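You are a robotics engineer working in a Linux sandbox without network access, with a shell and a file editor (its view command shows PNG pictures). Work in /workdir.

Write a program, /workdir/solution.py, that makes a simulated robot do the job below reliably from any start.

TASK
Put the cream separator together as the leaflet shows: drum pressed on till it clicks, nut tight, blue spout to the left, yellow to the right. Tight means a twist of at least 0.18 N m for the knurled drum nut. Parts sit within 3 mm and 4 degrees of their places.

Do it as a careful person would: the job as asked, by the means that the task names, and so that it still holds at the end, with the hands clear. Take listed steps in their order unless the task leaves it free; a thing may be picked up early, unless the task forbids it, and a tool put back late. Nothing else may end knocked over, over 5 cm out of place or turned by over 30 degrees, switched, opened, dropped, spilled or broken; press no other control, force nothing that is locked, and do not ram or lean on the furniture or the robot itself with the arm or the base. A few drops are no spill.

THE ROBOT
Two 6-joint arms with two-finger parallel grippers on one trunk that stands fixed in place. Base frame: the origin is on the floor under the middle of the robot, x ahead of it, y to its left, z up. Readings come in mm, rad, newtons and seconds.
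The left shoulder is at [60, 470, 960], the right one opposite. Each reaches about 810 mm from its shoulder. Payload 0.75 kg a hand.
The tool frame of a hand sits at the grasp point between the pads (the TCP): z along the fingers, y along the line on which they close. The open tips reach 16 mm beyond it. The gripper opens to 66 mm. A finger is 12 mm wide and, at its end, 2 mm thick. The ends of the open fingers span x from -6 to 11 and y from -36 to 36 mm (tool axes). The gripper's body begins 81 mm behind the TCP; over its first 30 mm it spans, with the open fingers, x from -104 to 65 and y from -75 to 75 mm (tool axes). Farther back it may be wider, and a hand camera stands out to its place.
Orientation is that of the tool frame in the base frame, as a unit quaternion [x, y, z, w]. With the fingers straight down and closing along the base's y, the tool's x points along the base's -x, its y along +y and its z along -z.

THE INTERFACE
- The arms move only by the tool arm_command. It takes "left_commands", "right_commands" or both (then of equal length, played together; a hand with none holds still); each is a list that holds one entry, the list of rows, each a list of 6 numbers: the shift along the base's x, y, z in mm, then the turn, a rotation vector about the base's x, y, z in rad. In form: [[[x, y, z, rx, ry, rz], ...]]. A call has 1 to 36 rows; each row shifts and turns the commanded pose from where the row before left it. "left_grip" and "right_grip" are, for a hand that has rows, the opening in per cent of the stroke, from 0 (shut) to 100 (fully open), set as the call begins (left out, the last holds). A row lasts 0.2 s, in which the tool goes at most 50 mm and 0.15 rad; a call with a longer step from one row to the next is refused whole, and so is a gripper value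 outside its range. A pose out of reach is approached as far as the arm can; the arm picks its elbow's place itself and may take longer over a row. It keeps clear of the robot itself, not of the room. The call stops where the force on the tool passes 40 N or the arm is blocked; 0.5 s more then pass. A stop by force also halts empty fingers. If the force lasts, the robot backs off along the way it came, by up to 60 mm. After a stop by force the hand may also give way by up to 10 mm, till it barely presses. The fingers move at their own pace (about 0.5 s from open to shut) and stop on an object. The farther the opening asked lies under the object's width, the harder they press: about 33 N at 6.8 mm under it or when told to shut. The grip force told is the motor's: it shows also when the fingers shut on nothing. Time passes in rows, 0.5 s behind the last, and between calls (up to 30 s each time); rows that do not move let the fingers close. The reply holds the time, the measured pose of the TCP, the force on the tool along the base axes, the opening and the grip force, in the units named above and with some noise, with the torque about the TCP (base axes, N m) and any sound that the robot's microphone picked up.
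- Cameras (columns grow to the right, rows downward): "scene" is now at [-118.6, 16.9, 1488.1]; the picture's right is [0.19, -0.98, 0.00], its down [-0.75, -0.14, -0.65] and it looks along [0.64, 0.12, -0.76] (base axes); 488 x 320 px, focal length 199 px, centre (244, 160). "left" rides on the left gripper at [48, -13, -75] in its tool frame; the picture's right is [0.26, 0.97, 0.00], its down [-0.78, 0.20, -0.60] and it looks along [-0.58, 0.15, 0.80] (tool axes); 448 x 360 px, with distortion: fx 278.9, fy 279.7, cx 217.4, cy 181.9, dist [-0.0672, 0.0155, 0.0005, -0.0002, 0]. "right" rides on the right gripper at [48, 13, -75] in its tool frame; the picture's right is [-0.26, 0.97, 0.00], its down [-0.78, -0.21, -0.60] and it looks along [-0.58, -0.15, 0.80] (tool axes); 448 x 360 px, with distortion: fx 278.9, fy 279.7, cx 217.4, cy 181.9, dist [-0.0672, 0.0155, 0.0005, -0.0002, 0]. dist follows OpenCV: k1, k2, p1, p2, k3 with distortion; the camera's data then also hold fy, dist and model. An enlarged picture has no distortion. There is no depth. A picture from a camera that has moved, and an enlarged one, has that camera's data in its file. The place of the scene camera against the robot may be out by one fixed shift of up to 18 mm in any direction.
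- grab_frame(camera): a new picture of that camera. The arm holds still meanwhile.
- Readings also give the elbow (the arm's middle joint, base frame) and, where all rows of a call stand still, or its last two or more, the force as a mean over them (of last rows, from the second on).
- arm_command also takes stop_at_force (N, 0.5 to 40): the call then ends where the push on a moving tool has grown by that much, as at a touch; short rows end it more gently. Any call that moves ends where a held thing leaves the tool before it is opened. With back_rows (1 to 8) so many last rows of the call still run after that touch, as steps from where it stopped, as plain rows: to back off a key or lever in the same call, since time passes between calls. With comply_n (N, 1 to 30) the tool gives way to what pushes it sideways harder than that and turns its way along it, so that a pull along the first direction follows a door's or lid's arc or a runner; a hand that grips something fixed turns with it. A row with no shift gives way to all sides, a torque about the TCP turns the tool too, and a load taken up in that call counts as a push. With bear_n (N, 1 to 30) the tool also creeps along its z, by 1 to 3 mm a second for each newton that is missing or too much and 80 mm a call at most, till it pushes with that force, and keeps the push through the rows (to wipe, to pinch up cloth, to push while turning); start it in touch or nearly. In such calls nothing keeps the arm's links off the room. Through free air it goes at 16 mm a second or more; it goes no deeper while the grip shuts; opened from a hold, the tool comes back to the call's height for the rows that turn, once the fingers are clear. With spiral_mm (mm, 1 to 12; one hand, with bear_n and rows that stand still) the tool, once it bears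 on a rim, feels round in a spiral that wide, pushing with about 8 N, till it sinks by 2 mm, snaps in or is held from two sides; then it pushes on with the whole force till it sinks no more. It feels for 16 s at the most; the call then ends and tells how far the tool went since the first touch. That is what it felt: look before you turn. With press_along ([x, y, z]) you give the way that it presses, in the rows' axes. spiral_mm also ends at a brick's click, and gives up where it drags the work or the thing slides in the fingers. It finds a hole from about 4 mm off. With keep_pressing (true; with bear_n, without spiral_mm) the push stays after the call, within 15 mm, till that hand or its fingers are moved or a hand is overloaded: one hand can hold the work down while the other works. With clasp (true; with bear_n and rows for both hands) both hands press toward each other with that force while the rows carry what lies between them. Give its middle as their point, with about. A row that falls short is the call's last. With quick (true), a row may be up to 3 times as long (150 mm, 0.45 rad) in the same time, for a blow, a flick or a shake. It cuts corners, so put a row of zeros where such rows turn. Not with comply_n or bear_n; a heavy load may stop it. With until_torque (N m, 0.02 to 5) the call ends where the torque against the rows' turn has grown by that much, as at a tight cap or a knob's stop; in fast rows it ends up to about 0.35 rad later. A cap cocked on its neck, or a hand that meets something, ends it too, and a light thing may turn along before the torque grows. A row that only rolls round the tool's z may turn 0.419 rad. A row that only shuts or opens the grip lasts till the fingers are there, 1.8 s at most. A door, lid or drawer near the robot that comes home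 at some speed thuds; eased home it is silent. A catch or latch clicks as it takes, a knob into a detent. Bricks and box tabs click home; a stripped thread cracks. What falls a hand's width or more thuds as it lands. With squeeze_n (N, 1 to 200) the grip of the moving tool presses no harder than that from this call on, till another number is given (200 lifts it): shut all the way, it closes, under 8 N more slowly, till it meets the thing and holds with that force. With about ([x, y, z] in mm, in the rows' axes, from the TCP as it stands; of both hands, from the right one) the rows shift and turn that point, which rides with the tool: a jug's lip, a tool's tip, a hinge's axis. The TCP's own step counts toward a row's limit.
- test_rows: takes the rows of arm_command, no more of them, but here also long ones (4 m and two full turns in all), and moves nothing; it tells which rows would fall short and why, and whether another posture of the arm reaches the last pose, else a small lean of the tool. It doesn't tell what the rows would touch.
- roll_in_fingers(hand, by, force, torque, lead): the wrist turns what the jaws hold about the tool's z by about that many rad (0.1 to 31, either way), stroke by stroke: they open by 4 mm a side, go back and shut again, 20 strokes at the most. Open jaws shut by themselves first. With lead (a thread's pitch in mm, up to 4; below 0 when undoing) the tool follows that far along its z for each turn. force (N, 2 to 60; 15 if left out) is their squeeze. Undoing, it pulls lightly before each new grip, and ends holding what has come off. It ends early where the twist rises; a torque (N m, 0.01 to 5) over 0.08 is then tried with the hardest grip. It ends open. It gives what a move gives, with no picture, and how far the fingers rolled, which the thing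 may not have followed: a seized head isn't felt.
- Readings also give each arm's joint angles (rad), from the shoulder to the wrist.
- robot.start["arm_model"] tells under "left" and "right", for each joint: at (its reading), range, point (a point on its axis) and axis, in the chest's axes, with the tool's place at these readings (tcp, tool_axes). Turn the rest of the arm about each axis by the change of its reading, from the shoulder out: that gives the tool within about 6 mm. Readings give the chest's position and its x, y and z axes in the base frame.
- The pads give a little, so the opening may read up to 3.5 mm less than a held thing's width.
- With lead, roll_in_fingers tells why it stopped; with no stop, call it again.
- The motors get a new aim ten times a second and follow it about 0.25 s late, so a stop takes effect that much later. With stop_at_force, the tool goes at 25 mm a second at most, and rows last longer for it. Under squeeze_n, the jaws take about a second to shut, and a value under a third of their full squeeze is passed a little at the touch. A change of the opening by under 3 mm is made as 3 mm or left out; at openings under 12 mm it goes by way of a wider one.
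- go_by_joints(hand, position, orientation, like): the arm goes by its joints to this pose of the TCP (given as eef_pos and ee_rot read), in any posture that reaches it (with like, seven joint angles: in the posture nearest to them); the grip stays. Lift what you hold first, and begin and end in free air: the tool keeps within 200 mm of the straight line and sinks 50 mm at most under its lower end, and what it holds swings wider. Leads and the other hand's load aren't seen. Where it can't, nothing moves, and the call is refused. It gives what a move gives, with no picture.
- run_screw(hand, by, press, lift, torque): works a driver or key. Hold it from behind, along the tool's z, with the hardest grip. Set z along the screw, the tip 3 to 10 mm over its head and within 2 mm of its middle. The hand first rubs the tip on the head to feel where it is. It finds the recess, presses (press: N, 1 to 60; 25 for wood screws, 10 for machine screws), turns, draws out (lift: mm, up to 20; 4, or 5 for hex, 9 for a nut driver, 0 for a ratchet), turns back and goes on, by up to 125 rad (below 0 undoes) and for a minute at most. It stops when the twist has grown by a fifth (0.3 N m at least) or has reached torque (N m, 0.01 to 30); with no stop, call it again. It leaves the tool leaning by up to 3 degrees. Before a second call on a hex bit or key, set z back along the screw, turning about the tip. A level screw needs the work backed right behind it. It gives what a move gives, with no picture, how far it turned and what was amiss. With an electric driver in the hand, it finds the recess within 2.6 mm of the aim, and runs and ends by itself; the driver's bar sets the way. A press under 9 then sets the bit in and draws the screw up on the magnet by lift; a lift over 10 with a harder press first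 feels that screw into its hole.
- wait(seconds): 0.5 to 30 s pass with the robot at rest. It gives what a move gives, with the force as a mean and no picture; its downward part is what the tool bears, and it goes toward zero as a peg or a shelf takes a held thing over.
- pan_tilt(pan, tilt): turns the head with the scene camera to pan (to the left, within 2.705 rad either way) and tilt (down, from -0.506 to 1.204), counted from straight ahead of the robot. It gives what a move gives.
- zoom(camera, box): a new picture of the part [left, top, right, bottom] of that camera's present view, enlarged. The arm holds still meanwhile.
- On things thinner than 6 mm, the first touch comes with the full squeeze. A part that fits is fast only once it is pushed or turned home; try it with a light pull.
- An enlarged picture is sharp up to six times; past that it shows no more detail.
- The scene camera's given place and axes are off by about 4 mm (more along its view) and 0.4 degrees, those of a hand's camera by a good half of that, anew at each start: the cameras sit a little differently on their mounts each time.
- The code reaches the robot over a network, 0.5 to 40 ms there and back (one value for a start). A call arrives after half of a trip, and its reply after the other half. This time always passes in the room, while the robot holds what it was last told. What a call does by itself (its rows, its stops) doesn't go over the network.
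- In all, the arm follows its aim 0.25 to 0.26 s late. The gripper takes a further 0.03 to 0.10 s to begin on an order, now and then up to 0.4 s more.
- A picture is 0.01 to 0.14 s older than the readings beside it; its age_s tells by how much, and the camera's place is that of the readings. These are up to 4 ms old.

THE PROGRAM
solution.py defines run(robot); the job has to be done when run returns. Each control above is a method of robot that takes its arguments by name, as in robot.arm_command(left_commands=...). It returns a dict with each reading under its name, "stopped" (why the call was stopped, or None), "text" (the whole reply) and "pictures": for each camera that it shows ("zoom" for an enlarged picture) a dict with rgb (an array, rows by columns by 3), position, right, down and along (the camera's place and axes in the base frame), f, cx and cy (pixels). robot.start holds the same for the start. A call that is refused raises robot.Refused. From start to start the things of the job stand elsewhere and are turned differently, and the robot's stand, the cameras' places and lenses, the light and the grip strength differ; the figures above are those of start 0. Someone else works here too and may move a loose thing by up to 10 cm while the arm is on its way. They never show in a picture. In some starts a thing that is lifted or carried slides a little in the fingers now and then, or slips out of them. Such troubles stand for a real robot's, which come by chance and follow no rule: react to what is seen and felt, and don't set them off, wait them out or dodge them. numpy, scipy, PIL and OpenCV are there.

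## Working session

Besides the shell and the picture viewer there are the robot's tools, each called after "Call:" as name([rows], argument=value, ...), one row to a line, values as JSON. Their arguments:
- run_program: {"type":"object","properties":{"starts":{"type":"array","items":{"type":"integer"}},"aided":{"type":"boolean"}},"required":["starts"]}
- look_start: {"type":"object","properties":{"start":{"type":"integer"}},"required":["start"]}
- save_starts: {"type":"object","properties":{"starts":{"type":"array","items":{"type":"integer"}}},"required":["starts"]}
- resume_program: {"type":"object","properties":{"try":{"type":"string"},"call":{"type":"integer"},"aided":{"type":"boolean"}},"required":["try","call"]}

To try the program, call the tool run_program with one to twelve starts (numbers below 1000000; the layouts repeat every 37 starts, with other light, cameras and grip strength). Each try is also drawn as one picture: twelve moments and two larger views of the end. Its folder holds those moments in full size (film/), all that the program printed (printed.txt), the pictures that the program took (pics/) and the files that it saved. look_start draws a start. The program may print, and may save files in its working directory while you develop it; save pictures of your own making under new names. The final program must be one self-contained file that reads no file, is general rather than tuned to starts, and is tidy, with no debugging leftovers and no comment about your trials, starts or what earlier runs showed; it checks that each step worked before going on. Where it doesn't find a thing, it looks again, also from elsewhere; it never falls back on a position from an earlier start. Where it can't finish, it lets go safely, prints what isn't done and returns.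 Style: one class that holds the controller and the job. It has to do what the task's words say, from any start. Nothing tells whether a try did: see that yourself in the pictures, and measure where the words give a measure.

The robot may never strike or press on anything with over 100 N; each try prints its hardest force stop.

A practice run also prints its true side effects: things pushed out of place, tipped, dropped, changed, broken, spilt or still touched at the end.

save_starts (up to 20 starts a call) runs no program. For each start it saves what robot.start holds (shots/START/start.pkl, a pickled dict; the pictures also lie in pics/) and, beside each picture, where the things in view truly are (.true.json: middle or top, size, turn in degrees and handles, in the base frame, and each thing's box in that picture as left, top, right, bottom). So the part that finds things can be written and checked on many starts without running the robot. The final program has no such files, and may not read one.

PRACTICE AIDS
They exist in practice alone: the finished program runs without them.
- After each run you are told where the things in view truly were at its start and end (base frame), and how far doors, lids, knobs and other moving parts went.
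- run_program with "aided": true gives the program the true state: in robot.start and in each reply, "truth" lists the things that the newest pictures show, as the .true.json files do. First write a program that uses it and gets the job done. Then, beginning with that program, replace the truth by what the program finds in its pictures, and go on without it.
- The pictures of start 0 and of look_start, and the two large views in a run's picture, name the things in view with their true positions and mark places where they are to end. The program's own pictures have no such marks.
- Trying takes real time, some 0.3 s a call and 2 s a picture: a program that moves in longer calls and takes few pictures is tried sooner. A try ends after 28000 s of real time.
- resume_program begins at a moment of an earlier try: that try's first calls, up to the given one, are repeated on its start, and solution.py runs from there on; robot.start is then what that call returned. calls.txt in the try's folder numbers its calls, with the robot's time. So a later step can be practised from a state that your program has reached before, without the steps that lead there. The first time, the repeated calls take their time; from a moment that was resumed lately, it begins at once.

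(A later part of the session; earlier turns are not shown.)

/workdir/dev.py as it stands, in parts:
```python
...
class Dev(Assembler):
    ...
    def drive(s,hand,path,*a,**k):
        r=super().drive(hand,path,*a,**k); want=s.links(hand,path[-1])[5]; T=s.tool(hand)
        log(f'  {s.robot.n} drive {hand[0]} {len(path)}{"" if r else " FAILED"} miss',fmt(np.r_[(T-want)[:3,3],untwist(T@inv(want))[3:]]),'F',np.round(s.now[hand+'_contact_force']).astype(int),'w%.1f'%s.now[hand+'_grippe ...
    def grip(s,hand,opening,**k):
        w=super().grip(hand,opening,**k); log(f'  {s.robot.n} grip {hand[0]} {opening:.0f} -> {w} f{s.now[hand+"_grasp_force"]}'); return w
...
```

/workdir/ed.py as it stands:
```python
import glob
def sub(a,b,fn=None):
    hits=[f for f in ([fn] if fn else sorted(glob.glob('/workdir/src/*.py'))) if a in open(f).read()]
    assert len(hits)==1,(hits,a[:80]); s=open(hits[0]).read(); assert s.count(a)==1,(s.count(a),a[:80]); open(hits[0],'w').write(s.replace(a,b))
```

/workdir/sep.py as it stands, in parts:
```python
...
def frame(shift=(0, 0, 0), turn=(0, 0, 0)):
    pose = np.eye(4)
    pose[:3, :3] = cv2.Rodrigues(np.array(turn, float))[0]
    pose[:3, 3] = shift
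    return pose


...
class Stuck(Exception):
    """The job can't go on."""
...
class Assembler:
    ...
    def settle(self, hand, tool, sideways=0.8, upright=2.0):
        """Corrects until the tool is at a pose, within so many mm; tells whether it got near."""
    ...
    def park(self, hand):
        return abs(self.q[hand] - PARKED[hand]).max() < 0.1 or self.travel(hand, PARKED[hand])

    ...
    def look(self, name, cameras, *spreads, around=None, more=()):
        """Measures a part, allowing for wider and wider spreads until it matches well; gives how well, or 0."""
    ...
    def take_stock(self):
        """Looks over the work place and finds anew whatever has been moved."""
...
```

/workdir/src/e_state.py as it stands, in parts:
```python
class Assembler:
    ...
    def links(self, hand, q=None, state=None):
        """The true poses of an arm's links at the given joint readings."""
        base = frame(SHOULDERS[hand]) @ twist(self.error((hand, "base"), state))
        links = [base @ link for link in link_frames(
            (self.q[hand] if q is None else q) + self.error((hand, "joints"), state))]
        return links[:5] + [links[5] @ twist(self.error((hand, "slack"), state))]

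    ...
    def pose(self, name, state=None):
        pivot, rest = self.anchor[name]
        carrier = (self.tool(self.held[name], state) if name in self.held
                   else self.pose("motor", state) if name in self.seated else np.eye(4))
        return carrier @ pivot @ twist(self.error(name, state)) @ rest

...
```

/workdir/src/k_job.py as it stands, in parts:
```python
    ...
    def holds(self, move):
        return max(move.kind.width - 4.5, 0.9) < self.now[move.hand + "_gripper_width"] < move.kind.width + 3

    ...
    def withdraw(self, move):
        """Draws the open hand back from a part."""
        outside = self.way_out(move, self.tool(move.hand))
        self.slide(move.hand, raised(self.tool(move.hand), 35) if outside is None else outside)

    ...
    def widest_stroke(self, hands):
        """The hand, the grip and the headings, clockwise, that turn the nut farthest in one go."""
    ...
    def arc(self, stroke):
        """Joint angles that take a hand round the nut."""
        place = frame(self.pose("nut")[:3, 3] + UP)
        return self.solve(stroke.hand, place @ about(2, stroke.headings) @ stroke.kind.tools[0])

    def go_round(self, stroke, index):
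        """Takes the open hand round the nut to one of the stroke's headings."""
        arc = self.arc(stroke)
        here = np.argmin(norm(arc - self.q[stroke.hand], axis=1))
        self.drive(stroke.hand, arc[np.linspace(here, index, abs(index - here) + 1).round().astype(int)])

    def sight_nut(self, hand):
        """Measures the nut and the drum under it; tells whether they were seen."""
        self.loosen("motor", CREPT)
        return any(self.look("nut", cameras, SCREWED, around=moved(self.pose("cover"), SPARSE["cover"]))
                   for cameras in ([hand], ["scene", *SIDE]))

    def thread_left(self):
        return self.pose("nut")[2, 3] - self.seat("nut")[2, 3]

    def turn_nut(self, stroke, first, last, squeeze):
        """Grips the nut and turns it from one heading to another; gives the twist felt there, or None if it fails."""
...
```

```bash
cd /workdir && cat > /tmp/e5.py <<'EOF'
from ed import sub
sub('''    def arc(self, stroke):
        """Joint angles that take a hand round the nut."""
        place = frame(self.pose("nut")[:3, 3] + UP)
''','''    def arc(self, stroke, rise=1.0):
        """Joint angles that take a hand round the nut."""
        place = frame(self.pose("nut")[:3, 3] + rise * UP)
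''')
sub('''    def turn_nut(self, stroke, first, last, squeeze):
        """Grips the nut and turns it from one heading to another; gives the twist felt there, or None if it fails."""
        hand = stroke.hand
        self.go_round(stroke, first)
        if not self.sight_nut(hand):
            return None
        path = self.arc(stroke)[first:last + 1]
        self.settle(hand, self.links(hand, path[0])[5], 1.2, 1.8)
        self.grip(hand, 0, squeeze_n=squeeze)
        turned = self.holds(stroke) and self.drive(hand, path[1:], push=2, learn=False)
        felt = self.now[hand + "_moment"][2]
        self.grip(hand, stroke.kind.opening)
        return felt if turned else None
''','''    def turn_nut(self, stroke, marks, squeeze, push):
        """Grips the nut and turns it from one heading on to others; gives the most twist felt at them, or None."""
        hand, felt = stroke.hand, []
        self.go_round(stroke, marks[0])
        if not self.sight_nut(hand):
            return None
        self.settle(hand, self.links(hand, self.arc(stroke)[marks[0]])[5], 1.2, 1.8)
        self.grip(hand, 0, squeeze_n=squeeze)
        for first, last in zip(marks, marks[1:]):
            if not (self.holds(stroke)
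                    and self.drive(hand, self.arc(stroke, -0.5)[first + 1:last + 1], push=push, learn=False)):
                felt = None
                break
            felt.append(self.now[hand + "_moment"][2])
        self.grip(hand, stroke.kind.opening)
        return felt and max(felt)
''')
sub('''        last = len(stroke.headings) - 1
        short = max(last // 2 - 3, 0), min(last // 2 + 3, last)
        for index in short:
            self.go_round(stroke, index)
        friction = self.now[stroke.hand + "_moment"][2]
        descent = PITCH * np.ptp(stroke.headings) / (2 * PI)
        for _ in range(int((1.3 * self.thread_left() + 2) / descent)):
            if self.turn_nut(stroke, 0, last, LIGHT_GRIP) is None:
                break
            if self.thread_left() < 1.0 + descent and all(
                    (self.turn_nut(stroke, *short, FIRM_GRIP) or 0) - friction > TIGHT for _ in range(2)):
                return True
        return False
''','''        last, frictions = len(stroke.headings) - 1, []
        marks = range(max(last // 2 - 3, 0), min(last // 2 + 3, last) + 1, 2)
        for index in marks:
            self.go_round(stroke, index)
            frictions.append(self.now[stroke.hand + "_moment"][2])
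        descent = PITCH * np.ptp(stroke.headings) / (2 * PI)
        for _ in range(int((1.3 * self.thread_left() + 2) / descent)):
            if self.turn_nut(stroke, (0, last), LIGHT_GRIP, 0) is None:
                break
            if self.thread_left() < 2.6 and all(
                    (self.turn_nut(stroke, marks, FIRM_GRIP, 2) or 0) - max(frictions[1:]) > TIGHT for _ in range(2)):
                return True
        return False
''')
sub('''        tight = False
        for attempt in range(4):
            for hand in SIDE:
                self.park(hand)
            if attempt:
                self.take_stock()
                self.look("nut", ["scene"], (0, 0, 2, 0, 0, 0))
            if tight or attempt == 3:
                break
            stroke''','''        for _ in range(6):
            for hand in SIDE:
                self.park(hand)
            self.take_stock()
            self.look("nut", ["scene"], (0, 0, 2, 0, 0, 0))
            stroke, tight = self.widest_stroke(SIDE), False
            stroke''')
sub('''            stroke, tight = self.widest_stroke(SIDE), False
            stroke = self.widest_stroke(SIDE)
''','''            stroke, tight = self.widest_stroke(SIDE), False
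''')
sub('''                self.withdraw(stroke)
        if not tight:
            raise Stuck("the nut could not be made tight")
''','''                self.withdraw(stroke)
            if tight:
                return
        raise Stuck("the nut could not be made tight")
''')
EOF
PYTHONPATH=. python /tmp/e5.py && sed -n '/def tighten/,/whole job/p;/def run(self)/,$p' src/k_job.py
```

```text
    def tighten(self):
        """Screws the nut tight with one hand while the other holds the motor down."""
        for _ in range(6):
            for hand in SIDE:
                self.park(hand)
            self.take_stock()
            self.look("nut", ["scene"], (0, 0, 2, 0, 0, 0))
            stroke, tight = self.widest_stroke(SIDE), False
            if stroke and self.hold_down(OTHER[stroke.hand]):
                stroke = self.widest_stroke([stroke.hand])
            if stroke is None:
                raise Stuck("no hand can turn the nut")
            hand, middle = stroke.hand, len(stroke.headings) // 2
            outside = self.way_out(stroke, self.links(hand, self.arc(stroke)[middle])[5])
            if outside is not None and self.travel(hand, self.solve(hand, outside), stroke.kind.opening):
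                if self.sight_nut(hand) and self.slide(hand, self.links(hand, self.arc(stroke)[middle])[5]):
                    tight = self.screw_down(stroke)
                    self.go_round(stroke, middle)
                self.withdraw(stroke)
            if tight:
                return
        raise Stuck("the nut could not be made tight")

    # ------------------------------------------------------------ the whole job
    def run(self):
        try:
            self.survey()
            for name in SEATS:
                if name in ("drum", "blue spout"):
                    self.free_stopper()
                self.put_on(name)
                if name == "nut":
                    self.tighten()
                    heading = self.motor_heading()
                    self.facing = heading - np.clip(heading / 2, -0.03, 0.03)
            self.put_right()
            print("The separator is put together.")
        except (Stuck, self.robot.Refused) as trouble:
            print(f"Not done: {trouble}. Still loose: {', '.join(n for n in SEATS if n not in self.seated) or 'none'}.")
            if self.move:
                if self.move.name in self.held:
                    self.put_back(self.move)
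                self.release(self.move)
        for hand in SIDE:
            self.park(hand)


def run(robot):
    Assembler(robot).run()
```

```bash
cd /workdir && ls && wc -l src/*.py && cat src/k_job.py
```

```text
__pycache__
build.py
bundle.pkl
collect.py
dev.py
ed.py
ev.sh
fit0.py
fit1.py
fr4.py
full.py
jl.py
kin.py
lg.sh
lib0.py
mont.py
mosaic.py
nutlog.py
off.py
old
pics
runs
sep.py
sf.py
shapes0.py
shots
solution.py
src
start0
t1.py
t10.py
t11.py
t12.py
t13.py
t14.py
t15.py
t16.py
t17.py
t18.py
t19.py
t2.py
t20.py
t21.py
t22.py
t23.py
t3.py
t4.py
t5.py
t6.py
t6b.py
t7.py
t8.py
t9.py
tab2.py
tq.py
trk.py
v
   143 src/a_head.py
   170 src/b_shapes.py
   101 src/c_pictures.py
   118 src/d_consts.py
   112 src/e_state.py
   110 src/f_fit.py
   147 src/g_find.py
   146 src/h_motion.py
   124 src/i_plan.py
   231 src/j_look.py
   449 src/k_job.py
  1851 total
    # ------------------------------------------------------------ handling parts

    def tool_for(self, name, pose):
        """The tool pose that brings a held part to a pose."""
        return pose @ inv(self.pose(name)) @ self.tool(self.held[name])

    def misfit(self, name, pose):
        """How far a part is from a pose: sideways and upward in mm, leaning and turned in degrees."""
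        between = inv(pose) @ self.pose(name)
        turn = abs(yaw(between)) if name in SPOUTS else 0
        return np.array([norm(between[:2, 3]), abs(between[2, 3]), np.degrees(lean(between)), np.degrees(turn)])

    def holds(self, move):
        return max(move.kind.width - 4.5, 0.9) < self.now[move.hand + "_gripper_width"] < move.kind.width + 3

    def way_out(self, move, tool):
        part = moved(self.pose(move.name), DENSE[move.name]) if move.name in self.anchor else np.zeros((1, 3))
        return self.way_in(move.hand, tool, move.kind, self.terrain(without=move.name), part)

    def withdraw(self, move):
        """Draws the open hand back from a part."""
        outside = self.way_out(move, self.tool(move.hand))
        self.slide(move.hand, raised(self.tool(move.hand), 35) if outside is None else outside)

    def approach(self, move):
        """Brings the open hand to the planned grip, by sight; fails if the part isn't where it was."""
        name, hand = move.name, move.hand
        self.park(OTHER[hand])
        outside = self.way_out(move, move.start @ move.tool)
        if outside is None or not self.travel(hand, self.solve(hand, outside), move.kind.opening):
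            return False
        outside = inv(move.start) @ outside
        for share in (0.65, 1.0):
            if not self.look(name, [hand], RESTING, NUDGED):
                self.forget(name)
                return False
            if self.misfit(name, move.start)[0] > 9:
                return False
            self.slide(hand, self.pose(name) @ outside @ twist(share * untwist(inv(outside) @ move.tool)))
        self.look(name, [hand], RESTING)
        return self.settle(hand, self.pose(name) @ move.tool)

    def take(self, move):
        """Grips a part; tells whether the hand holds it."""
        name, hand = move.name, move.hand
        self.handled.add(name)
        self.grip(hand, 0, squeeze_n=SQUEEZES.get(name, FIRM_GRIP))
        if not self.holds(move):
            return False
        self.assume(name, self.tool(hand) @ inv(move.hold), GRIPPED, hand)
        move.start = self.pose(name)
        if move.kind.wall:
            self.loosen_turn(name, move.hold[:3, 3], 0.04)
        return True

    def lift(self, move):
        """Lifts a gripped part clear; tells whether it came along."""
        rise = self.hover_height(move.name, move.start, self.terrain(without=move.name))
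        self.slide(move.hand, raised(self.tool(move.hand), rise))
        return self.holds(move) and self.look(move.name, [move.hand], HELD, SLIPPED, SLID)

    def sight(self, move, *spreads):
        """Measures a part near its goal; on the separator, together with the parts that are on already."""
        more = self.stack_pictures(["scene", OTHER[move.hand]]) if move.final else []
        return self.look(move.name, ["scene", *SIDE] if move.watched else ["scene", move.hand], *spreads,
                         around=moved(move.goal, SPARSE[move.name]), more=more)

    def check(self, move):
        """Measures a held part against its goal; tells whether the hand still has it."""
        return self.holds(move) and self.sight(move, HELD, SLIPPED, SLID)

    def target(self, move):
        """The goal of a move, which on the separator follows what was last seen of that."""
        if move.final:
            move.goal[:2, 3] = self.seat(move.name)[:2, 3]
        return move.goal

    def align(self, move, height, near):
        """Brings the held part to within some mm of the line over its goal, by sight."""
        for _ in range(4):
            self.settle(move.hand, self.tool_for(move.name, raised(self.target(move), height)), near, 2.5)
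            if not self.check(move):
                return False
            misfit = self.misfit(move.name, raised(self.target(move), height)) / (near + 0.3, 4, 1.8, 1.5)
            if misfit.max() < 1:
                break
        return misfit.max() < 2.5

    def bring(self, move):
        """Carries a held part to just over its goal."""
        name, hand = move.name, move.hand
        rise = self.hover_height(name, move.goal, self.terrain(without=name))
        for _ in range(2):
            if self.travel(hand, self.solve(hand, self.tool_for(name, raised(move.goal, rise)))):
                break
            if not self.holds(move):
                return False
        else:
            return False
        if move.watched:
            self.watch(OTHER[hand], name)
        if not move.final:
            return self.align(move, rise, 4.0)
        return rise < GATES[name] + 13 or self.align(move, rise, 2.0)

    def gap(self, move):
        """How far a held part is over its goal."""
        return self.pose(move.name)[2, 3] - move.goal[2, 3]

    def lower(self, move):
        """Lowers a held part gently on to its goal; tells whether it got there, or into its tight fit."""
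        loose = move.name in (*WIDE, "float")
        for push in (2, 6) if loose else (4, 9):
            self.slide(move.hand, self.tool_for(move.name, self.target(move)), 5.0, push=push, learn=False)
            if not self.check(move):
                return False
            if self.gap(move) < (TIGHT_FITS.get(move.name, 2.0) if move.final and not loose else 3.2):
                return True
        return False

    def press(self, move):
        """Pushes a held part into its tight fit, harder and harder, until it clicks or is seen to be home."""
        name, hand, offset = move.name, move.hand, np.zeros(3)
        for push in range(12, 62, 6):
            before, tool = self.gap(move), self.tool_for(name, self.target(move))
            self.slide(hand, frame(offset) @ tool, push=push, learn=False)
            offset[:2] += 0.7 * (tool - self.tool(hand))[:2, 3]
            hardest = self.now["stopped"] or self.now[hand + "_contact_force"][2] > 34
            if name == "drum":
                home = self.clicks > 0
            else:
                home = self.check(move) and self.gap(move) < 2.0 and (hardest or self.gap(move) > before - 0.8)
            if home or hardest or not self.holds(move):
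                break
        return home

    def off_axis(self, name):
        return (self.pose(name) - self.pose("motor"))[:2, 3]

    def nested_under(self, name):
        """The parts that a seated one draws along, once their play is used up."""
        return [] if name == "float" else [lower for lower in WIDE if SEATS[lower] < SEATS[name] and lower in self.seated]

    def shift(self, move, place):
        """Moves a held part sideways in its seat."""
        pose = raised(move.goal, self.gap(move) / 2)
        pose[:2, 3] = place
        self.settle(move.hand, self.tool_for(move.name, pose), 0.7, 2.5)

    def finish(self, move):
        """Presses a lowered part home if it fits tightly, takes the push off and centres it and those under it."""
        home = move.name not in TIGHT_FITS or self.press(move)
        self.slide(move.hand, self.tool_for(move.name, raised(move.goal, self.gap(move))), learn=False)
        for lower in self.nested_under(move.name):
            for limit in (2.3, 1.5, 1.5, 1.5, 1.5):
                if norm(self.off_axis(lower)) < limit or not self.holds(move):
                    break
                self.shift(move, self.pose(move.name)[:2, 3] - self.off_axis(lower))
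                self.check(move)
        self.shift(move, self.target(move)[:2, 3])
        return home

    def insert(self, move):
        """Fits a held part into its seat, lifting it and aiming anew if it jams."""
        self.clicks = 0
        for attempt in range(3):
            if attempt:
                self.slide(move.hand, raised(self.tool(move.hand), 8))
            if not self.align(move, GATES[move.name] + 5, 0.8):
                break
            if self.lower(move):
                return self.finish(move)
            if not self.holds(move):
                break
        return False

    def entered(self, name):
        """Whether a part stands in its seat or is on the way down into it."""
        limits = (4, TIGHT_FITS[name] + 3, 5) if name in TIGHT_FITS else (4, *FIT[1:3])
        return self.covered(name) or (self.misfit(name, self.rest(name))[:3] < limits).all()

    def sits(self, name, leeway):
        """Whether a part stands well in its seat, with the stack within a leeway of the motor's axis."""
        return ((self.misfit(name, self.rest(name)) < FIT).all() and norm(self.off_axis(name)) < leeway
                and all(norm(self.off_axis(lower)) < max(leeway, 2.6) for lower in self.nested_under(name)))

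    def put_back(self, move):
        """Returns a held part to where it was taken."""
        name, hand = move.name, move.hand
        move.goal, move.final = move.start, False
        rise = self.hover_height(name, move.goal, self.terrain(without=name))
        for tool in (self.tool_for(name, move.goal), move.goal @ move.hold):
            if self.holds(move) and self.travel(hand, self.solve(hand, raised(tool, rise))):
                self.slide(hand, tool, 5.0, push=3, learn=False)
                self.slide(hand, self.tool(hand), learn=False)
                return

    def release(self, move):
        """Lets go of whatever the hand grips, and draws it back."""
        name, hand, opening = move.name, move.hand, move.kind.opening
        if name in self.held and self.holds(move):
            self.assume(name, self.pose(name), RELEASED)
            self.loosen_turn(name, np.zeros(3), 0.0 if name in ROUND else 0.02)
        else:
            self.forget(name)
        if self.grip(hand, opening, squeeze_n=FIRM_GRIP) < opening - 5:
            self.grip(hand, move.kind.width + 1)
            self.slide(hand, raised(self.tool(hand), 6))
            self.grip(hand, opening)
        self.withdraw(move)

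    def transfer(self, move):
        """Carries out a planned move; whether or not that works, the hand ends empty."""
        name = move.name
        if not self.approach(move):
            return False
        self.move = move
        if move.final and self.entered(name):
            if name not in SPOUTS:
                move.goal = move.goal @ about(2, yaw(inv(move.goal) @ move.start))
            self.watch(OTHER[move.hand], name)
            done = self.take(move) and self.check(move) and self.finish(move)
        else:
            done = (self.take(move) and self.lift(move) and self.bring(move)
                    and (self.insert(move) if move.final else self.lower(move)))
        if not done and name in self.held and self.holds(move) and not self.entered(name):
            self.put_back(move)
        self.release(move)
        self.move = None
        return self.follow_up(move) and done

    def follow_up(self, move):
        """Measures a part that has left the hand; one that got lost may have fallen on the separator."""
        if move.name in self.anchor and self.sight(move, RESTING, NUDGED):
            return True
        if move.final:
            self.assume(move.name, self.rest(move.name), RELEASED)
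            if self.sight(move, RESTING, NUDGED, DROPPED) > WELL_MATCHED:
                return True
        self.forget(move.name)
        return False

    def put_on(self, name):
        """Sets a part on the separator, by way of the board if it has to be taken anew."""
        limit, failures, leeway = DIRECT, 0, OFF_AXIS.get(name, 2.0)
        for _ in range(10):
            self.take_stock()
            move = self.plan(name, limit, whim=2.0 * failures) if name in self.anchor else None
            if move is None and name in self.anchor and self.sits(name, 3.0):
                return self.count_as_seated(name)
            if move is None and self.search_for(name, self.overview()):
                move = self.plan(name, limit)
            if move is None:
                raise Stuck(f"no hand can bring the {name} to its place" if name in self.anchor
                            else f"the {name} was not found")
            if not self.transfer(move):
                failures += 1
            elif not move.final:
                limit = move.cost + 5
            elif self.sits(name, leeway):
                return self.count_as_seated(name)
            else:
                leeway += 0.4
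        raise Stuck(f"the {name} could not be seated")

    def free_stopper(self):
        """Moves the stopper aside if the finished stack would bar the way to it."""
        self.take_stock()
        if "stopper" in self.anchor:
            stack = [moved(self.seat(name), DENSE[name]) for name in list(SEATS)[len(self.seated):-1]]
            late = self.plan("stopper", DIRECT, stack, stack)
            if late is None or late.cost > DIRECT + 6:
                early = self.plan("stopper", 0, (), stack)
                if early and (late is None or early.cost + 6 < late.cost):
                    self.transfer(early)

    # ------------------------------------------------------------ the nut

    def rim_holds(self, hand):
        """Tool poses, in the motor's axes, that lay the open fingers on its rim; the best come first."""
        motor, terrain, found = self.pose("motor"), self.terrain(hand, without="motor"), []
        points = self.hand_points(hand, STROKE)
        for swing, tilt in itertools.product(np.radians(np.arange(-10, 61, 10)), np.radians(np.arange(40, 66, 5))):
            tool = (about(2, bearing(hand, motor) - SIDE[hand] * swing) @ frame(RIM_PLACE) @ tool_pointing(0, tilt)
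                    @ frame(-FINGER_UNDERSIDE))
            low, high = (self.solve(hand, raised(motor @ tool, rise)) for rise in (0, 30))
            if max(strain(low), strain(high)) < np.inf and self.clearance(hand, low, points, terrain.narrow) > 4:
                found.append((strain(low) - 2.5 * swing + 8 * (tilt - 0.95) ** 2, tool))
        return [tool for _, tool in sorted(found, key=lambda entry: entry[0])]

    def hold_down(self, hand):
        """Presses the motor on to the board, so that it doesn't turn with the nut; tells whether that worked."""
        for tool in self.rim_holds(hand)[:4]:
            if self.travel(hand, self.solve(hand, raised(self.pose("motor") @ tool, 30)), STROKE):
                self.look("motor", [hand], CREPT)
                self.settle(hand, raised(self.pose("motor") @ tool, 12), 1.2, 2.5)
                for push in (HOLD_DOWN / 3, HOLD_DOWN):
                    self.slide(hand, self.pose("motor") @ tool, 5.0, push=push, learn=False)
                return True
        return False

    def widest_stroke(self, hands):
        """The hand, the grip and the headings, clockwise, that turn the nut farthest in one go."""
        seat, found = self.seat("nut"), []
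        terrains = {hand: self.terrain(hand, without="nut") for hand in hands}
        for hand, kind in itertools.product(hands, grips_of("nut")[4:10]):
            points, terrain = self.hand_points(hand, kind.opening)[::3], terrains[hand]
            headings = bearing(hand, seat) + np.radians(np.arange(90, -91, -5))
            low, high = (self.solve(hand, frame(seat[:3, 3] + rise * UP) @ about(2, headings) @ kind.tools[0])
                         for rise in (0, 12))
            good = [max(strain(a), strain(b)) < 4.5 and self.clearance(hand, a, points, terrain.narrow) > 0
                    for a, b in zip(low, high)]
            runs = [[i for i, _ in run] for fine, run in itertools.groupby(enumerate(good), lambda e: e[1]) if fine]
            if runs:
                found.append(Record(name="nut", hand=hand, kind=kind, headings=headings[max(runs, key=len)]))
        return max(found, key=lambda stroke: len(stroke.headings) - stroke.kind.cost, default=None)

    def arc(self, stroke, rise=1.0):
        """Joint angles that take a hand round the nut."""
        place = frame(self.pose("nut")[:3, 3] + rise * UP)
        return self.solve(stroke.hand, place @ about(2, stroke.headings) @ stroke.kind.tools[0])

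    def go_round(self, stroke, index):
        """Takes the open hand round the nut to one of the stroke's headings."""
        arc = self.arc(stroke)
        here = np.argmin(norm(arc - self.q[stroke.hand], axis=1))
        self.drive(stroke.hand, arc[np.linspace(here, index, abs(index - here) + 1).round().astype(int)])

    def sight_nut(self, hand):
        """Measures the nut and the drum under it; tells whether they were seen."""
        self.loosen("motor", CREPT)
        return any(self.look("nut", cameras, SCREWED, around=moved(self.pose("cover"), SPARSE["cover"]))
                   for cameras in ([hand], ["scene", *SIDE]))

    def thread_left(self):
        return self.pose("nut")[2, 3] - self.seat("nut")[2, 3]

    def turn_nut(self, stroke, marks, squeeze, push):
        """Grips the nut and turns it from one heading on to others; gives the most twist felt at them, or None."""
        hand, felt = stroke.hand, []
        self.go_round(stroke, marks[0])
        if not self.sight_nut(hand):
            return None
        self.settle(hand, self.links(hand, self.arc(stroke)[marks[0]])[5], 1.2, 1.8)
        self.grip(hand, 0, squeeze_n=squeeze)
        for first, last in zip(marks, marks[1:]):
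            if not (self.holds(stroke)
                    and self.drive(hand, self.arc(stroke, -0.5)[first + 1:last + 1], push=push, learn=False)):
                felt = None
                break
            felt.append(self.now[hand + "_moment"][2])
        self.grip(hand, stroke.kind.opening)
        return felt and max(felt)

    def screw_down(self, stroke):
        """Runs the nut down with a light grip and, near its seat, tries a firm one; tells whether it is tight."""
        last, frictions = len(stroke.headings) - 1, []
        marks = range(max(last // 2 - 3, 0), min(last // 2 + 3, last) + 1, 2)
        for index in marks:
            self.go_round(stroke, index)
            frictions.append(self.now[stroke.hand + "_moment"][2])
        descent = PITCH * np.ptp(stroke.headings) / (2 * PI)
        for _ in range(int((1.3 * self.thread_left() + 2) / descent)):
            if self.turn_nut(stroke, (0, last), LIGHT_GRIP, 0) is None:
                break
            if self.thread_left() < 2.6 and all(
                    (self.turn_nut(stroke, marks, FIRM_GRIP, 2) or 0) - max(frictions[1:]) > TIGHT for _ in range(2)):
                return True
        return False

    def tighten(self):
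        """Screws the nut tight with one hand while the other holds the motor down."""
        for _ in range(6):
            for hand in SIDE:
                self.park(hand)
            self.take_stock()
            self.look("nut", ["scene"], (0, 0, 2, 0, 0, 0))
            stroke, tight = self.widest_stroke(SIDE), False
            if stroke and self.hold_down(OTHER[stroke.hand]):
                stroke = self.widest_stroke([stroke.hand])
            if stroke is None:
                raise Stuck("no hand can turn the nut")
            hand, middle = stroke.hand, len(stroke.headings) // 2
            outside = self.way_out(stroke, self.links(hand, self.arc(stroke)[middle])[5])
            if outside is not None and self.travel(hand, self.solve(hand, outside), stroke.kind.opening):
                if self.sight_nut(hand) and self.slide(hand, self.links(hand, self.arc(stroke)[middle])[5]):
                    tight = self.screw_down(stroke)
                    self.go_round(stroke, middle)
                self.withdraw(stroke)
            if tight:
                return
        raise Stuck("the nut could not be made tight")

    # ------------------------------------------------------------ the whole job

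    def inspect(self, leeway):
        """Measures the outside of the stack from all sides; gives the parts that aren't well in their places."""
        for hand, name in zip(SIDE, SPOUTS):
            self.watch(hand, name)
        more = self.stack_pictures(["scene", *SIDE])
        seen = {name: self.look(name, ["scene", *SIDE], RESTING, NUDGED, more=more) for name in (*WIDE, "stopper")}
        return [name for name in seen if not (seen[name] and self.sits(name, leeway))]

    def readjust(self, name, whim):
        """Takes a part of the finished stack and moves it back, with those that ride on it."""
        move = self.plan(name, np.inf, whim=whim)
        if move:
            riders = {rider: inv(self.pose(name)) @ self.pose(rider) for rider in STACK[STACK.index(name):]}
            self.transfer(move)
            pose = self.pose(name) if name in self.anchor else move.start
            for rider, relative in riders.items():
                self.count_as_seated(rider, pose @ relative)

    def put_right(self):
        """Moves back what has shifted or turned in the finished stack, from the bottom up."""
        for attempt in range(7):
            faulty = self.inspect(2.2 + 0.1 * attempt)
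            if not faulty or attempt == 6:
                break
            self.readjust("bowl" if faulty[0] == "chamber" else faulty[0], attempt / 2)
        for name in faulty:
            if (self.misfit(name, self.seat(name)) > (3, 3, 4, 4)).any() or norm(self.off_axis(name)) > 3:
                raise Stuck(f"the {name} has shifted from its place")

    def run(self):
        try:
            self.survey()
            for name in SEATS:
                if name in ("drum", "blue spout"):
                    self.free_stopper()
                self.put_on(name)
                if name == "nut":
                    self.tighten()
                    heading = self.motor_heading()
                    self.facing = heading - np.clip(heading / 2, -0.03, 0.03)
            self.put_right()
            print("The separator is put together.")
        except (Stuck, self.robot.Refused) as trouble:
            print(f"Not done: {trouble}. Still loose: {', '.join(n for n in SEATS if n not in self.seated) or 'none'}.")
            if self.move:
                if self.move.name in self.held:
                    self.put_back(self.move)
                self.release(self.move)
        for hand in SIDE:
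            self.park(hand)


def run(robot):
    Assembler(robot).run()
```

```bash
cd /workdir && cat src/a_head.py src/d_consts.py src/e_state.py
```

```text
"""Puts the cream separator together, guided by the head camera and both hand cameras.

Lengths are in mm, angles in rad, poses are 4 x 4 matrices. One filter holds everything that is
uncertain (camera errors, arm errors, the poses of the parts) and is fed by matching the outlines
of the parts' shapes against the edges in the pictures.
"""
import functools
import itertools
from types import SimpleNamespace as Record

import cv2
import numpy as np
from numpy.linalg import inv, norm
from scipy.spatial import ConvexHull, cKDTree
from scipy.spatial.transform import Rotation

PI = np.pi
UP = np.array([0.0, 0.0, 1.0])


# ---------------------------------------------------------------- poses

def frame(shift=(0, 0, 0), turn=(0, 0, 0)):
    pose = np.eye(4)
    pose[:3, :3] = cv2.Rodrigues(np.array(turn, float))[0]
    pose[:3, 3] = shift
    return pose


def twist(step):
    return frame(step[:3], step[3:])


def untwist(pose):
    return np.r_[pose[:3, 3], Rotation.from_matrix(pose[:3, :3]).as_rotvec()]


def about(axis, angle):
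    """Turns about a coordinate axis, for one angle or an array of them."""
    i, j = (axis + 1) % 3, (axis + 2) % 3
    pose = np.zeros(np.shape(angle) + (4, 4))
    pose[..., axis, axis] = pose[..., 3, 3] = 1
    pose[..., i, i] = pose[..., j, j] = np.cos(angle)
    pose[..., j, i] = np.sin(angle)
    pose[..., i, j] = -np.sin(angle)
    return pose


def moved(pose, points):
    return points @ pose[:3, :3].T + pose[:3, 3]


def raised(pose, height):
    return frame(height * UP) @ pose


def unit(vectors):
    return vectors / (norm(vectors, axis=-1, keepdims=True) + 1e-12)


def lean(pose):
    return np.arccos(np.clip(pose[2, 2], -1, 1))


def yaw(pose):
    return np.arctan2(pose[1, 0], pose[0, 0])


def tool_pointing(heading, tilt):
    """The tool turned to a heading and tilted outward from straight down, closing level."""
    return about(2, heading) @ about(1, PI - tilt)


# ---------------------------------------------------------------- the arms

SHOULDERS = {"left": (60, 470, 960), "right": (60, -470, 960)}
OTHER = {"left": "right", "right": "left"}
SIDE = {"left": 1, "right": -1}
UPPER_ARM, FOREARM, WRIST_TO_TCP, ELBOW_BEND = 305.9, 300.0, 199.7, 0.1964
FLANGE = frame((WRIST_TO_TCP, 0, 0), (0, PI / 2, 0))
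JOINT_AXES = (2, 1, 1, 0, 1, 2)
JOINT_LOW = np.array([-2.0, -1.5, 0.42, -2.6, 0.2, -2.7])
JOINT_HIGH = np.array([2.0, 1.2, 2.8, 2.6, 2.1, 2.7])
JOINT_GIVE = np.array([2.8, 2.8, 2.8, 12, 10, 10]) / 1000      # rad per N m
JOINT_PLAY = np.array([4.3, 4, 7, 2.5, 2, 4.5]) / 1000         # rad that friction holds back
STROKE = 66.0
TRUNK_FRONT, TRUNK_TOP = 190.0, 850.0


def link_frames(q):
    """The frames of the six links in the shoulder's axes; the last is the tool's."""
    waist = about(2, q[0])
    upper = waist @ about(1, q[1] + ELBOW_BEND - PI / 2)
    fore = upper @ frame((UPPER_ARM, 0, 0), (0, q[2] - ELBOW_BEND, 0))
    roll = fore @ frame((FOREARM, 0, 0), (q[3], 0, 0))
    pitch = roll @ about(1, q[4])
    return [waist, upper, fore, roll, pitch, pitch @ about(0, q[5]) @ FLANGE]


def joint_angles(tool):
    """Joint angles for tool poses in the shoulder's axes; out of reach gives a straight elbow."""
    wrist = tool[..., :3, 3] - WRIST_TO_TCP * tool[..., :3, 2]
    span = norm(wrist, axis=-1)
    rise = np.arcsin(wrist[..., 2] / span)
    waist = np.arctan2(wrist[..., 1], wrist[..., 0])
    inner, outer = (np.arccos(np.clip((a * a + span ** 2 - b * b) / (2 * a * span), -1, 1))
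                    for a, b in ((UPPER_ARM, FOREARM), (FOREARM, UPPER_ARM)))
    rest = about(1, rise - outer) @ about(2, -waist) @ tool @ inv(FLANGE)
    return np.stack([waist, PI / 2 - ELBOW_BEND - rise - inner, inner + outer + ELBOW_BEND,
                     np.arctan2(rest[..., 1, 0], -rest[..., 2, 0]),
                     np.arccos(np.clip(rest[..., 0, 0], -1, 1)),
                     np.arctan2(rest[..., 0, 1], rest[..., 0, 2])], -1)


def joint_torques(links, point, force, first=6):
    """What a force (N) at a point does to the first so many joints, in N m."""
    axes = np.array([link[:3, k] for link, k in zip(links, JOINT_AXES)])
    arms = point - np.array([link[:3, 3] for link in links])
    return (np.cross(arms, force) * axes).sum(1) * (np.arange(6) < first) / 1000


def weight_torques(links):
    masses = ((0.8, 1, (153, 0, 0)), (0.9, 2, (180, 0, 0)), (0.7, 5, (-8, 0, -115)))
    return sum(joint_torques(links, moved(links[k], np.array(centre)), -9.81 * mass * UP, k + 1)
               for mass, k, centre in masses)


def bearing(hand, pose):
    """The heading from a hand's shoulder to a pose."""
    return np.arctan2(*(pose[:2, 3] - SHOULDERS[hand][:2])[::-1])


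def within_range(q, slack=0.0):
    return ((q > JOINT_LOW - slack) & (q < JOINT_HIGH + slack)).all(-1)


def strain(q):
    """How awkward postures are; infinite beyond the joints' ranges."""
    stretch = (q[..., 1] - 1.1) / 0.05, (0.95 - q[..., 2]) / 0.3, (0.56 - q[..., 2]) / 0.06, (0.6 - q[..., 4]) / 0.3
    cost = (np.maximum(0, stretch) ** 2).sum(0) + 0.5 * q[..., 3] ** 2 + 0.15 * q[..., 5] ** 2
    return np.where(within_range(q), cost, np.inf)


# ---------------------------------------------------------------- the job

# The parts in the leaflet's order, each with the height of its foot over the motor's when it is on.
SEATS = {"drum": 106.5, "cone": 122.0, "cover": 118.0, "nut": 162.0, "blue spout": 112.0, "yellow spout": 138.0,
         "chamber": 164.0, "float": 180.0, "bowl": 200.0, "stopper": 208.5}
GUIDES = {"cone": "drum", "cover": "drum", "nut": "drum", "yellow spout": "blue spout", "chamber": "yellow spout",
          "float": "chamber", "bowl": "chamber", "stopper": "bowl"}     # what centres a part, if not the motor
HEADINGS = {"blue spout": PI, "yellow spout": 0.0, "stopper": PI / 2}
# How far over its seat a part first meets a close fit.
GATES = {"drum": 18, "cone": 24, "cover": 16, "nut": 3, "blue spout": 14, "yellow spout": 7, "chamber": 7,
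         "float": 4, "bowl": 6, "stopper": 18}
# Where round parts are held: distance of the place from the axis, its width, the opening for it,
# the height of the fingers' lowest point and of the place's top, and what speaks against it.
HOLDS = {"drum": [(0, 13.8, 34, 37, 55.7, 0)], "cone": [(0, 21.6, 40, 22.5, 34, 0)],
         "cover": [(0, 34.6, 53, 30.5, 43, 0)], "nut": [(0, 28.8, 46, 2.5, 11, 0)],
         "blue spout": [(58.5, 3, 22, 15, 32, 0)],
         "yellow spout": [(0, 50.2, 65, 13, 22.2, 0), (58.5, 3, 24, 15, 32, 0.5)],
         "chamber": [(58.6, 3, 26, 22, 42.3, 0)],
         "float": [(0, 43.2, 57, 9, 16, 0), (0, 8, 22, 20.2, 23.1, 6)], "bowl": [(90, 3.8, 30, 57, 83.5, 0)]}
TIGHT_FITS = {"drum": 2.5, "stopper": 15.0}     # parts that have to be pressed home, from how far over their seats
FLOAT_DROP = 4.0                        # how far the float may fall where the fingers can't follow it
THREAD, PITCH = 10.7, 1.75              # how far the nut is screwed down, in all and with each turn
TIGHT = 0.21                            # N m
LIGHT_GRIP, FIRM_GRIP = 8, 200          # limits for the squeeze, N
HOLD_DOWN = 22.0                        # N
RIM_PLACE = (-42, 0, 118.1)             # midway between where the open fingers lie on the motor's rim
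LABEL_WIDTH = 1.05                      # the angle that the label spans on the motor
SQUEEZES = {"cone": 4}                  # N, for parts that give in a hard grip
BY_SIZE = ("bowl", "yellow spout", "blue spout", "chamber", "drum", "cover", "cone", "float", "nut", "stopper")
SPOUTS = ("blue spout", "yellow spout")
WIDE = (*SPOUTS, "chamber", "bowl")
STACK = list(SEATS)[4:]                 # the parts that sit loosely on each other
LYING = [about(0, 1.63), about(0, 1.41) @ about(2, PI / 2)]      # the stopper, its handle flat or on end
TIPPED = {"drum": [1.96], "cone": [1.99], "cover": [1.88], "nut": [PI / 2], "float": [PI / 2]}
DIRECT = 11.0                           # the cost up to which a part goes to its seat in one move
FIT = (2.2, 2.0, 2.8, 2.5)              # what a seated part may be off: mm sideways and upward, lean and turn
OFF_AXIS = {"bowl": 1.4, "stopper": 3.0}        # the stopper has no play in the bowl, so that has to be well centred
TURNS = about(2, np.radians(np.arange(0, 360, 10)))
PARKED = {hand: np.array([0.25 * side, -0.55, 1.95, 0, 1.6, 0]) for hand, side in SIDE.items()}
MAP_CORNER, MAP_CELL, MAP_SHAPE = np.array([0.0, -900.0]), 2.0, (520, 900)

SCENE_ERROR = (12, 12, 12, 0.008, 0.008, 0.008)
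ARM_ERRORS = {"joints": (0.025, 0.025, 0.025, 0.06, 0.06, 0.06), "base": (15, 15, 12, 0.01, 0.01, 0.01),
              "mount": (2.5, 2.5, 2.5, 0.004, 0.004, 0.004), "slack": (0.6, 0.6, 0.6, 0.003, 0.003, 0.003)}
# Log colours against the board's: brightness, red over blue, green over both.
COLOURS = {"motor": (0.32, -0.42, -0.05), "drum": (-0.24, -0.46, -0.06), "cone": (-0.48, -0.55, 0.31),
           "cover": (-0.2, -0.4, -0.06), "nut": (-0.22, 0.41, 0.13), "blue spout": (-0.33, -1.11, -0.07),
           "yellow spout": (-0.24, 0.41, 0.24), "chamber": (0.23, -0.41, -0.04), "float": (0.44, -0.5, -0.07),
           "bowl": (-0.12, -0.55, -0.07), "stopper": (-0.7, -0.6, -0.07), "leaflet": (0.2, -0.5, -0.06)}
MATCHED, WELL_MATCHED = 0.4, 0.55       # share of an outline that lies on edges
# How far a part may have shifted and turned unseen: at rest, and in the hand (tool axes).
RESTING = (0.5, 0.5, 0.2, 0.004, 0.004, 0.004)
NUDGED = (6.0, 6.0, 2.0, 0.03, 0.03, 0.08)
RELEASED = (1.0, 1.0, 2.5, 0.02, 0.02, 0.0)
GRIPPED = (2.0, 0.4, 2.0, 0.015, 0.04, 0.015)
HELD = (0.3, 0.1, 0.3, 0.003, 0.01, 0.003)
SLIPPED = (4.0, 0.5, 4.0, 0.04, 0.15, 0.04)
SLID = (12.0, 0.5, 12.0, 0.04, 0.3, 0.04)
DROPPED = (10.0, 10.0, 6.0, 0.15, 0.15, 0.1)
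SCREWED = (0.1, 0.1, 0.6, 0.003, 0.003, 0.0)
CREPT = (0.3, 0.3, 0.0, 0.0, 0.0, 0.0)  # the motor, on the board
SHEAR = 0.5                             # a part of the stack, on the one under it


class Stuck(Exception):
    """The job can't go on."""


def round_grips(name):
    for radius, width, opening, floor, top, cost in HOLDS[name]:
        for tilt in np.radians(np.arange(0, 70 if radius else 115, 7.5)):
            pad = moved(tool_pointing(0, tilt), PAD)
            reach = pad[pad[:, 2] < pad[:, 2].min() + top - floor, 0]
            middle = (reach.min() + reach.max()) / 2 if radius else reach.mean()
            for side in {radius, -radius}:
                tools = TURNS @ frame((-middle, side, floor - pad[:, 2].min())) @ tool_pointing(0, tilt)
                yield Record(tools=tools, ready=tools, width=width, opening=opening, wall=radius, slewed=False,
                             cost=cost + 1.5 * tilt ** 2)


def stopper_grips():
    """Across the handle, along it, or by the stem. From a slewed hand the stopper turns into the grip."""
    places = [((0, 0, 96), 12, 36 + 0.4 * abs(slew), 0, slew, abs(slew) / 5) for slew in range(-48, 49, 8)]
    places += [((-14, 0, 96), 12, 26 + 0.2 * abs(slew), 0, slew, 3 + abs(slew) / 5) for slew in range(-48, 49, 6)]
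    places += [((0, 0, 96), 44, 64, 90 + turn, 0, 0.5 + abs(turn) / 6) for turn in (0, -14, 14, -25, 25)]
    places += [((0, 0, height), 9, 26, turn, 0, 3) for height in (70, 52, 34) for turn in range(0, 180, 15)]
    for (place, width, opening, turn, slew, cost), depth in itertools.product(places, (8, 3.5)):
        for tilt in np.radians(np.arange(0, 100, 5) if place[2] > 90 else np.arange(45, 136, 7.5)):
            tools, ready = (about(2, np.radians([turn, turn + 180])) @ frame(place) @ tool_pointing(heading, tilt)
                            @ frame((-3.5, 0, depth - 16)) for heading in (0, np.radians(slew)))
            yield Record(tools=tools, ready=ready, width=width, opening=opening, wall=0, slewed=slew != 0,
                         cost=cost + 0.5 * tilt ** 2 + (depth < 8))


def tube_grips(name):
    """Across the end of a spout's tube, to turn it where it sits."""
    body = SHAPES[name][1]
    end = moved(body.place, (body.profile[-1, 1] - 9) * UP)
    for tilt, roll in itertools.product(np.radians(np.arange(20, 80, 10)), np.radians(np.arange(-45, 46, 15))):
        tools = frame(end, (0, roll, 0)) @ tool_pointing(PI / 2, tilt) @ TURNS[::18] @ frame((-3, 0, -4))
        yield Record(tools=tools, ready=tools, width=18.6, opening=38, wall=0, slewed=False,
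                     cost=(tilt - 1) ** 2 + 3 * roll ** 2)


@functools.lru_cache(maxsize=None)
def grips_of(name, covered=False):
    """The kinds of grip on a part: tool poses in its axes at several turns, ready to shut and when shut."""
    if covered and name in SPOUTS:
        return list(tube_grips(name))
    return [kind for kind in (stopper_grips() if name == "stopper" else round_grips(name))
            if kind.wall or not touches("left", kind.tools[0], kind.width + 6, DENSE[name])]


def map_cells(points):
    cells = ((points[:, :2] - MAP_CORNER) / MAP_CELL).astype(int).clip(0, np.subtract(MAP_SHAPE, 1))
    return cells[:, 0], cells[:, 1]


class Assembler:
    """The controller and the job."""

    def __init__(self, robot):
        self.robot = robot
        self.random = np.random.default_rng(0)
        keys = ["scene", *itertools.product(SIDE, ARM_ERRORS), *SHAPES]
        self.slot = {key: slice(6 * i, 6 * i + 6) for i, key in enumerate(keys)}
        self.state = np.zeros(6 * len(keys))
        self.cov = np.diag(np.r_[SCENE_ERROR, np.tile(np.ravel(list(ARM_ERRORS.values())), 2),
                                 np.zeros(6 * len(SHAPES))] ** 2)
        self.anchor = {}        # part -> (frame that its error counts in, its pose in that frame)
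        self.held = {}          # part -> hand
        self.seated = []        # parts that ride with the motor
        self.facing = 0.0       # how far the separator's left and right are turned from the robot's
        self.handled = set()    # parts that may have fallen over
        self.move = None        # the move during which a hand grips something
        self.clicks = 0
        self.read(robot.start)
        self.looked_from = dict(self.q)
        self.plain = {}         # camera -> (a plain picture, the camera's place on what carries it)
        for hand in SIDE:
            pic = picture(hand, robot.start["pictures"][hand])
            self.plain[hand] = pic, inv(self.reading[hand]) @ pic.given
        self.aim = {hand: self.command_for(hand, self.q[hand]) for hand in SIDE}
        self.trim = {hand: np.zeros(6) for hand in SIDE}
        self.opening = {hand: self.now[hand + "_gripper_width"] for hand in SIDE}

    # ------------------------------------------------------------ what is believed

    def read(self, reply):
        self.now = reply
        self.clicks += any(sound in str(reply.get("heard")) for sound in ("snap", "click"))
        self.reading = {hand: frame(reply[hand + "_eef_pos"],
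                                    Rotation.from_quat(reply[hand + "_ee_rot"]).as_rotvec()) for hand in SIDE}
        self.q = {hand: joint_angles(inv(frame(SHOULDERS[hand])) @ self.reading[hand]) for hand in SIDE}

    def error(self, key, state=None):
        return (self.state if state is None else state)[self.slot[key]]

    def links(self, hand, q=None, state=None):
        """The true poses of an arm's links at the given joint readings."""
        base = frame(SHOULDERS[hand]) @ twist(self.error((hand, "base"), state))
        links = [base @ link for link in link_frames(
            (self.q[hand] if q is None else q) + self.error((hand, "joints"), state))]
        return links[:5] + [links[5] @ twist(self.error((hand, "slack"), state))]

    def tool(self, hand, state=None):
        return self.links(hand, state=state)[5]

    def solve(self, hand, tools):
        """The joint readings at which the tool truly has the given poses."""
        base = frame(SHOULDERS[hand]) @ twist(self.error((hand, "base")))
        q = joint_angles(inv(base) @ tools @ inv(twist(self.error((hand, "slack")))))
        q[..., 2] = np.where(q[..., 2] < ELBOW_BEND + 0.1, 0, q[..., 2])
        return q - self.error((hand, "joints"))

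    def camera(self, pic, state=None):
        if pic.camera == "scene":
            return pic.given @ twist(self.error("scene", state))
        return (self.tool(pic.camera, state) @ inv(self.reading[pic.camera]) @ pic.given
                @ twist(self.error((pic.camera, "mount"), state)))

    def pose(self, name, state=None):
        pivot, rest = self.anchor[name]
        carrier = (self.tool(self.held[name], state) if name in self.held
                   else self.pose("motor", state) if name in self.seated else np.eye(4))
        return carrier @ pivot @ twist(self.error(name, state)) @ rest

    def assume(self, name, pose, spread, hand=None):
        """Begins a new belief about a part: resting, or riding with a hand (spread in tool axes)."""
        self.forget(name)
        if hand:
            self.held[name] = hand
            self.anchor[name] = np.eye(4), inv(self.tool(hand)) @ pose
        else:
            pivot = frame(moved(pose, SHAPES[name][0].centre))
            self.anchor[name] = pivot, inv(pivot) @ pose
        self.cov[self.slot[name], self.slot[name]] = np.diag(np.square(spread))

    def count_as_seated(self, name, pose=None):
        self.assume(name, inv(self.pose("motor")) @ (self.pose(name) if pose is None else pose), RESTING)
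        self.seated.append(name)

    def covered(self, name):
        """Whether another part has been set on this one."""
        return any(GUIDES.get(other) == name for other in self.seated)

    def forget(self, name):
        self.seated = [other for other in self.seated if other != name]
        self.held.pop(name, None)
        self.anchor.pop(name, None)
        self.state[self.slot[name]] = self.cov[self.slot[name]] = self.cov[:, self.slot[name]] = 0

    def arm_bodies(self, hand, q=None, width=None):
        """The bodies of an arm with their poses, the two fingers first."""
        links = self.links(hand, q)
        half = (self.now[hand + "_gripper_width"] if width is None else width) / 2
        fingers = [(FINGER, links[5] @ np.diag([1, side, 1, 1]) @ frame((0, half, 0))) for side in (1, -1)]
        return (fingers + [(body, links[5]) for body in PALM + [CAMERA_CASE[hand]]]
                + [(ARM_LINK, links[1]), (ARM_LINK, links[2])])

    def obstacles(self, pic, state=None):
        """Everything that may hide something from a picture's camera."""
        found = [entry for name in self.anchor if name != "board"
                 for entry in as_obstacles(SHAPES[name], self.pose(name, state))]
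        for hand in SIDE:
            shift = np.eye(4) if state is None else self.tool(hand, state) @ inv(self.tool(hand))
            bodies = self.arm_bodies(hand)[:2 if hand == pic.camera else None]
            found += [(body, inv(shift @ pose), 2.5 if body is FINGER else 5.0) for body, pose in bodies]
        return found
```

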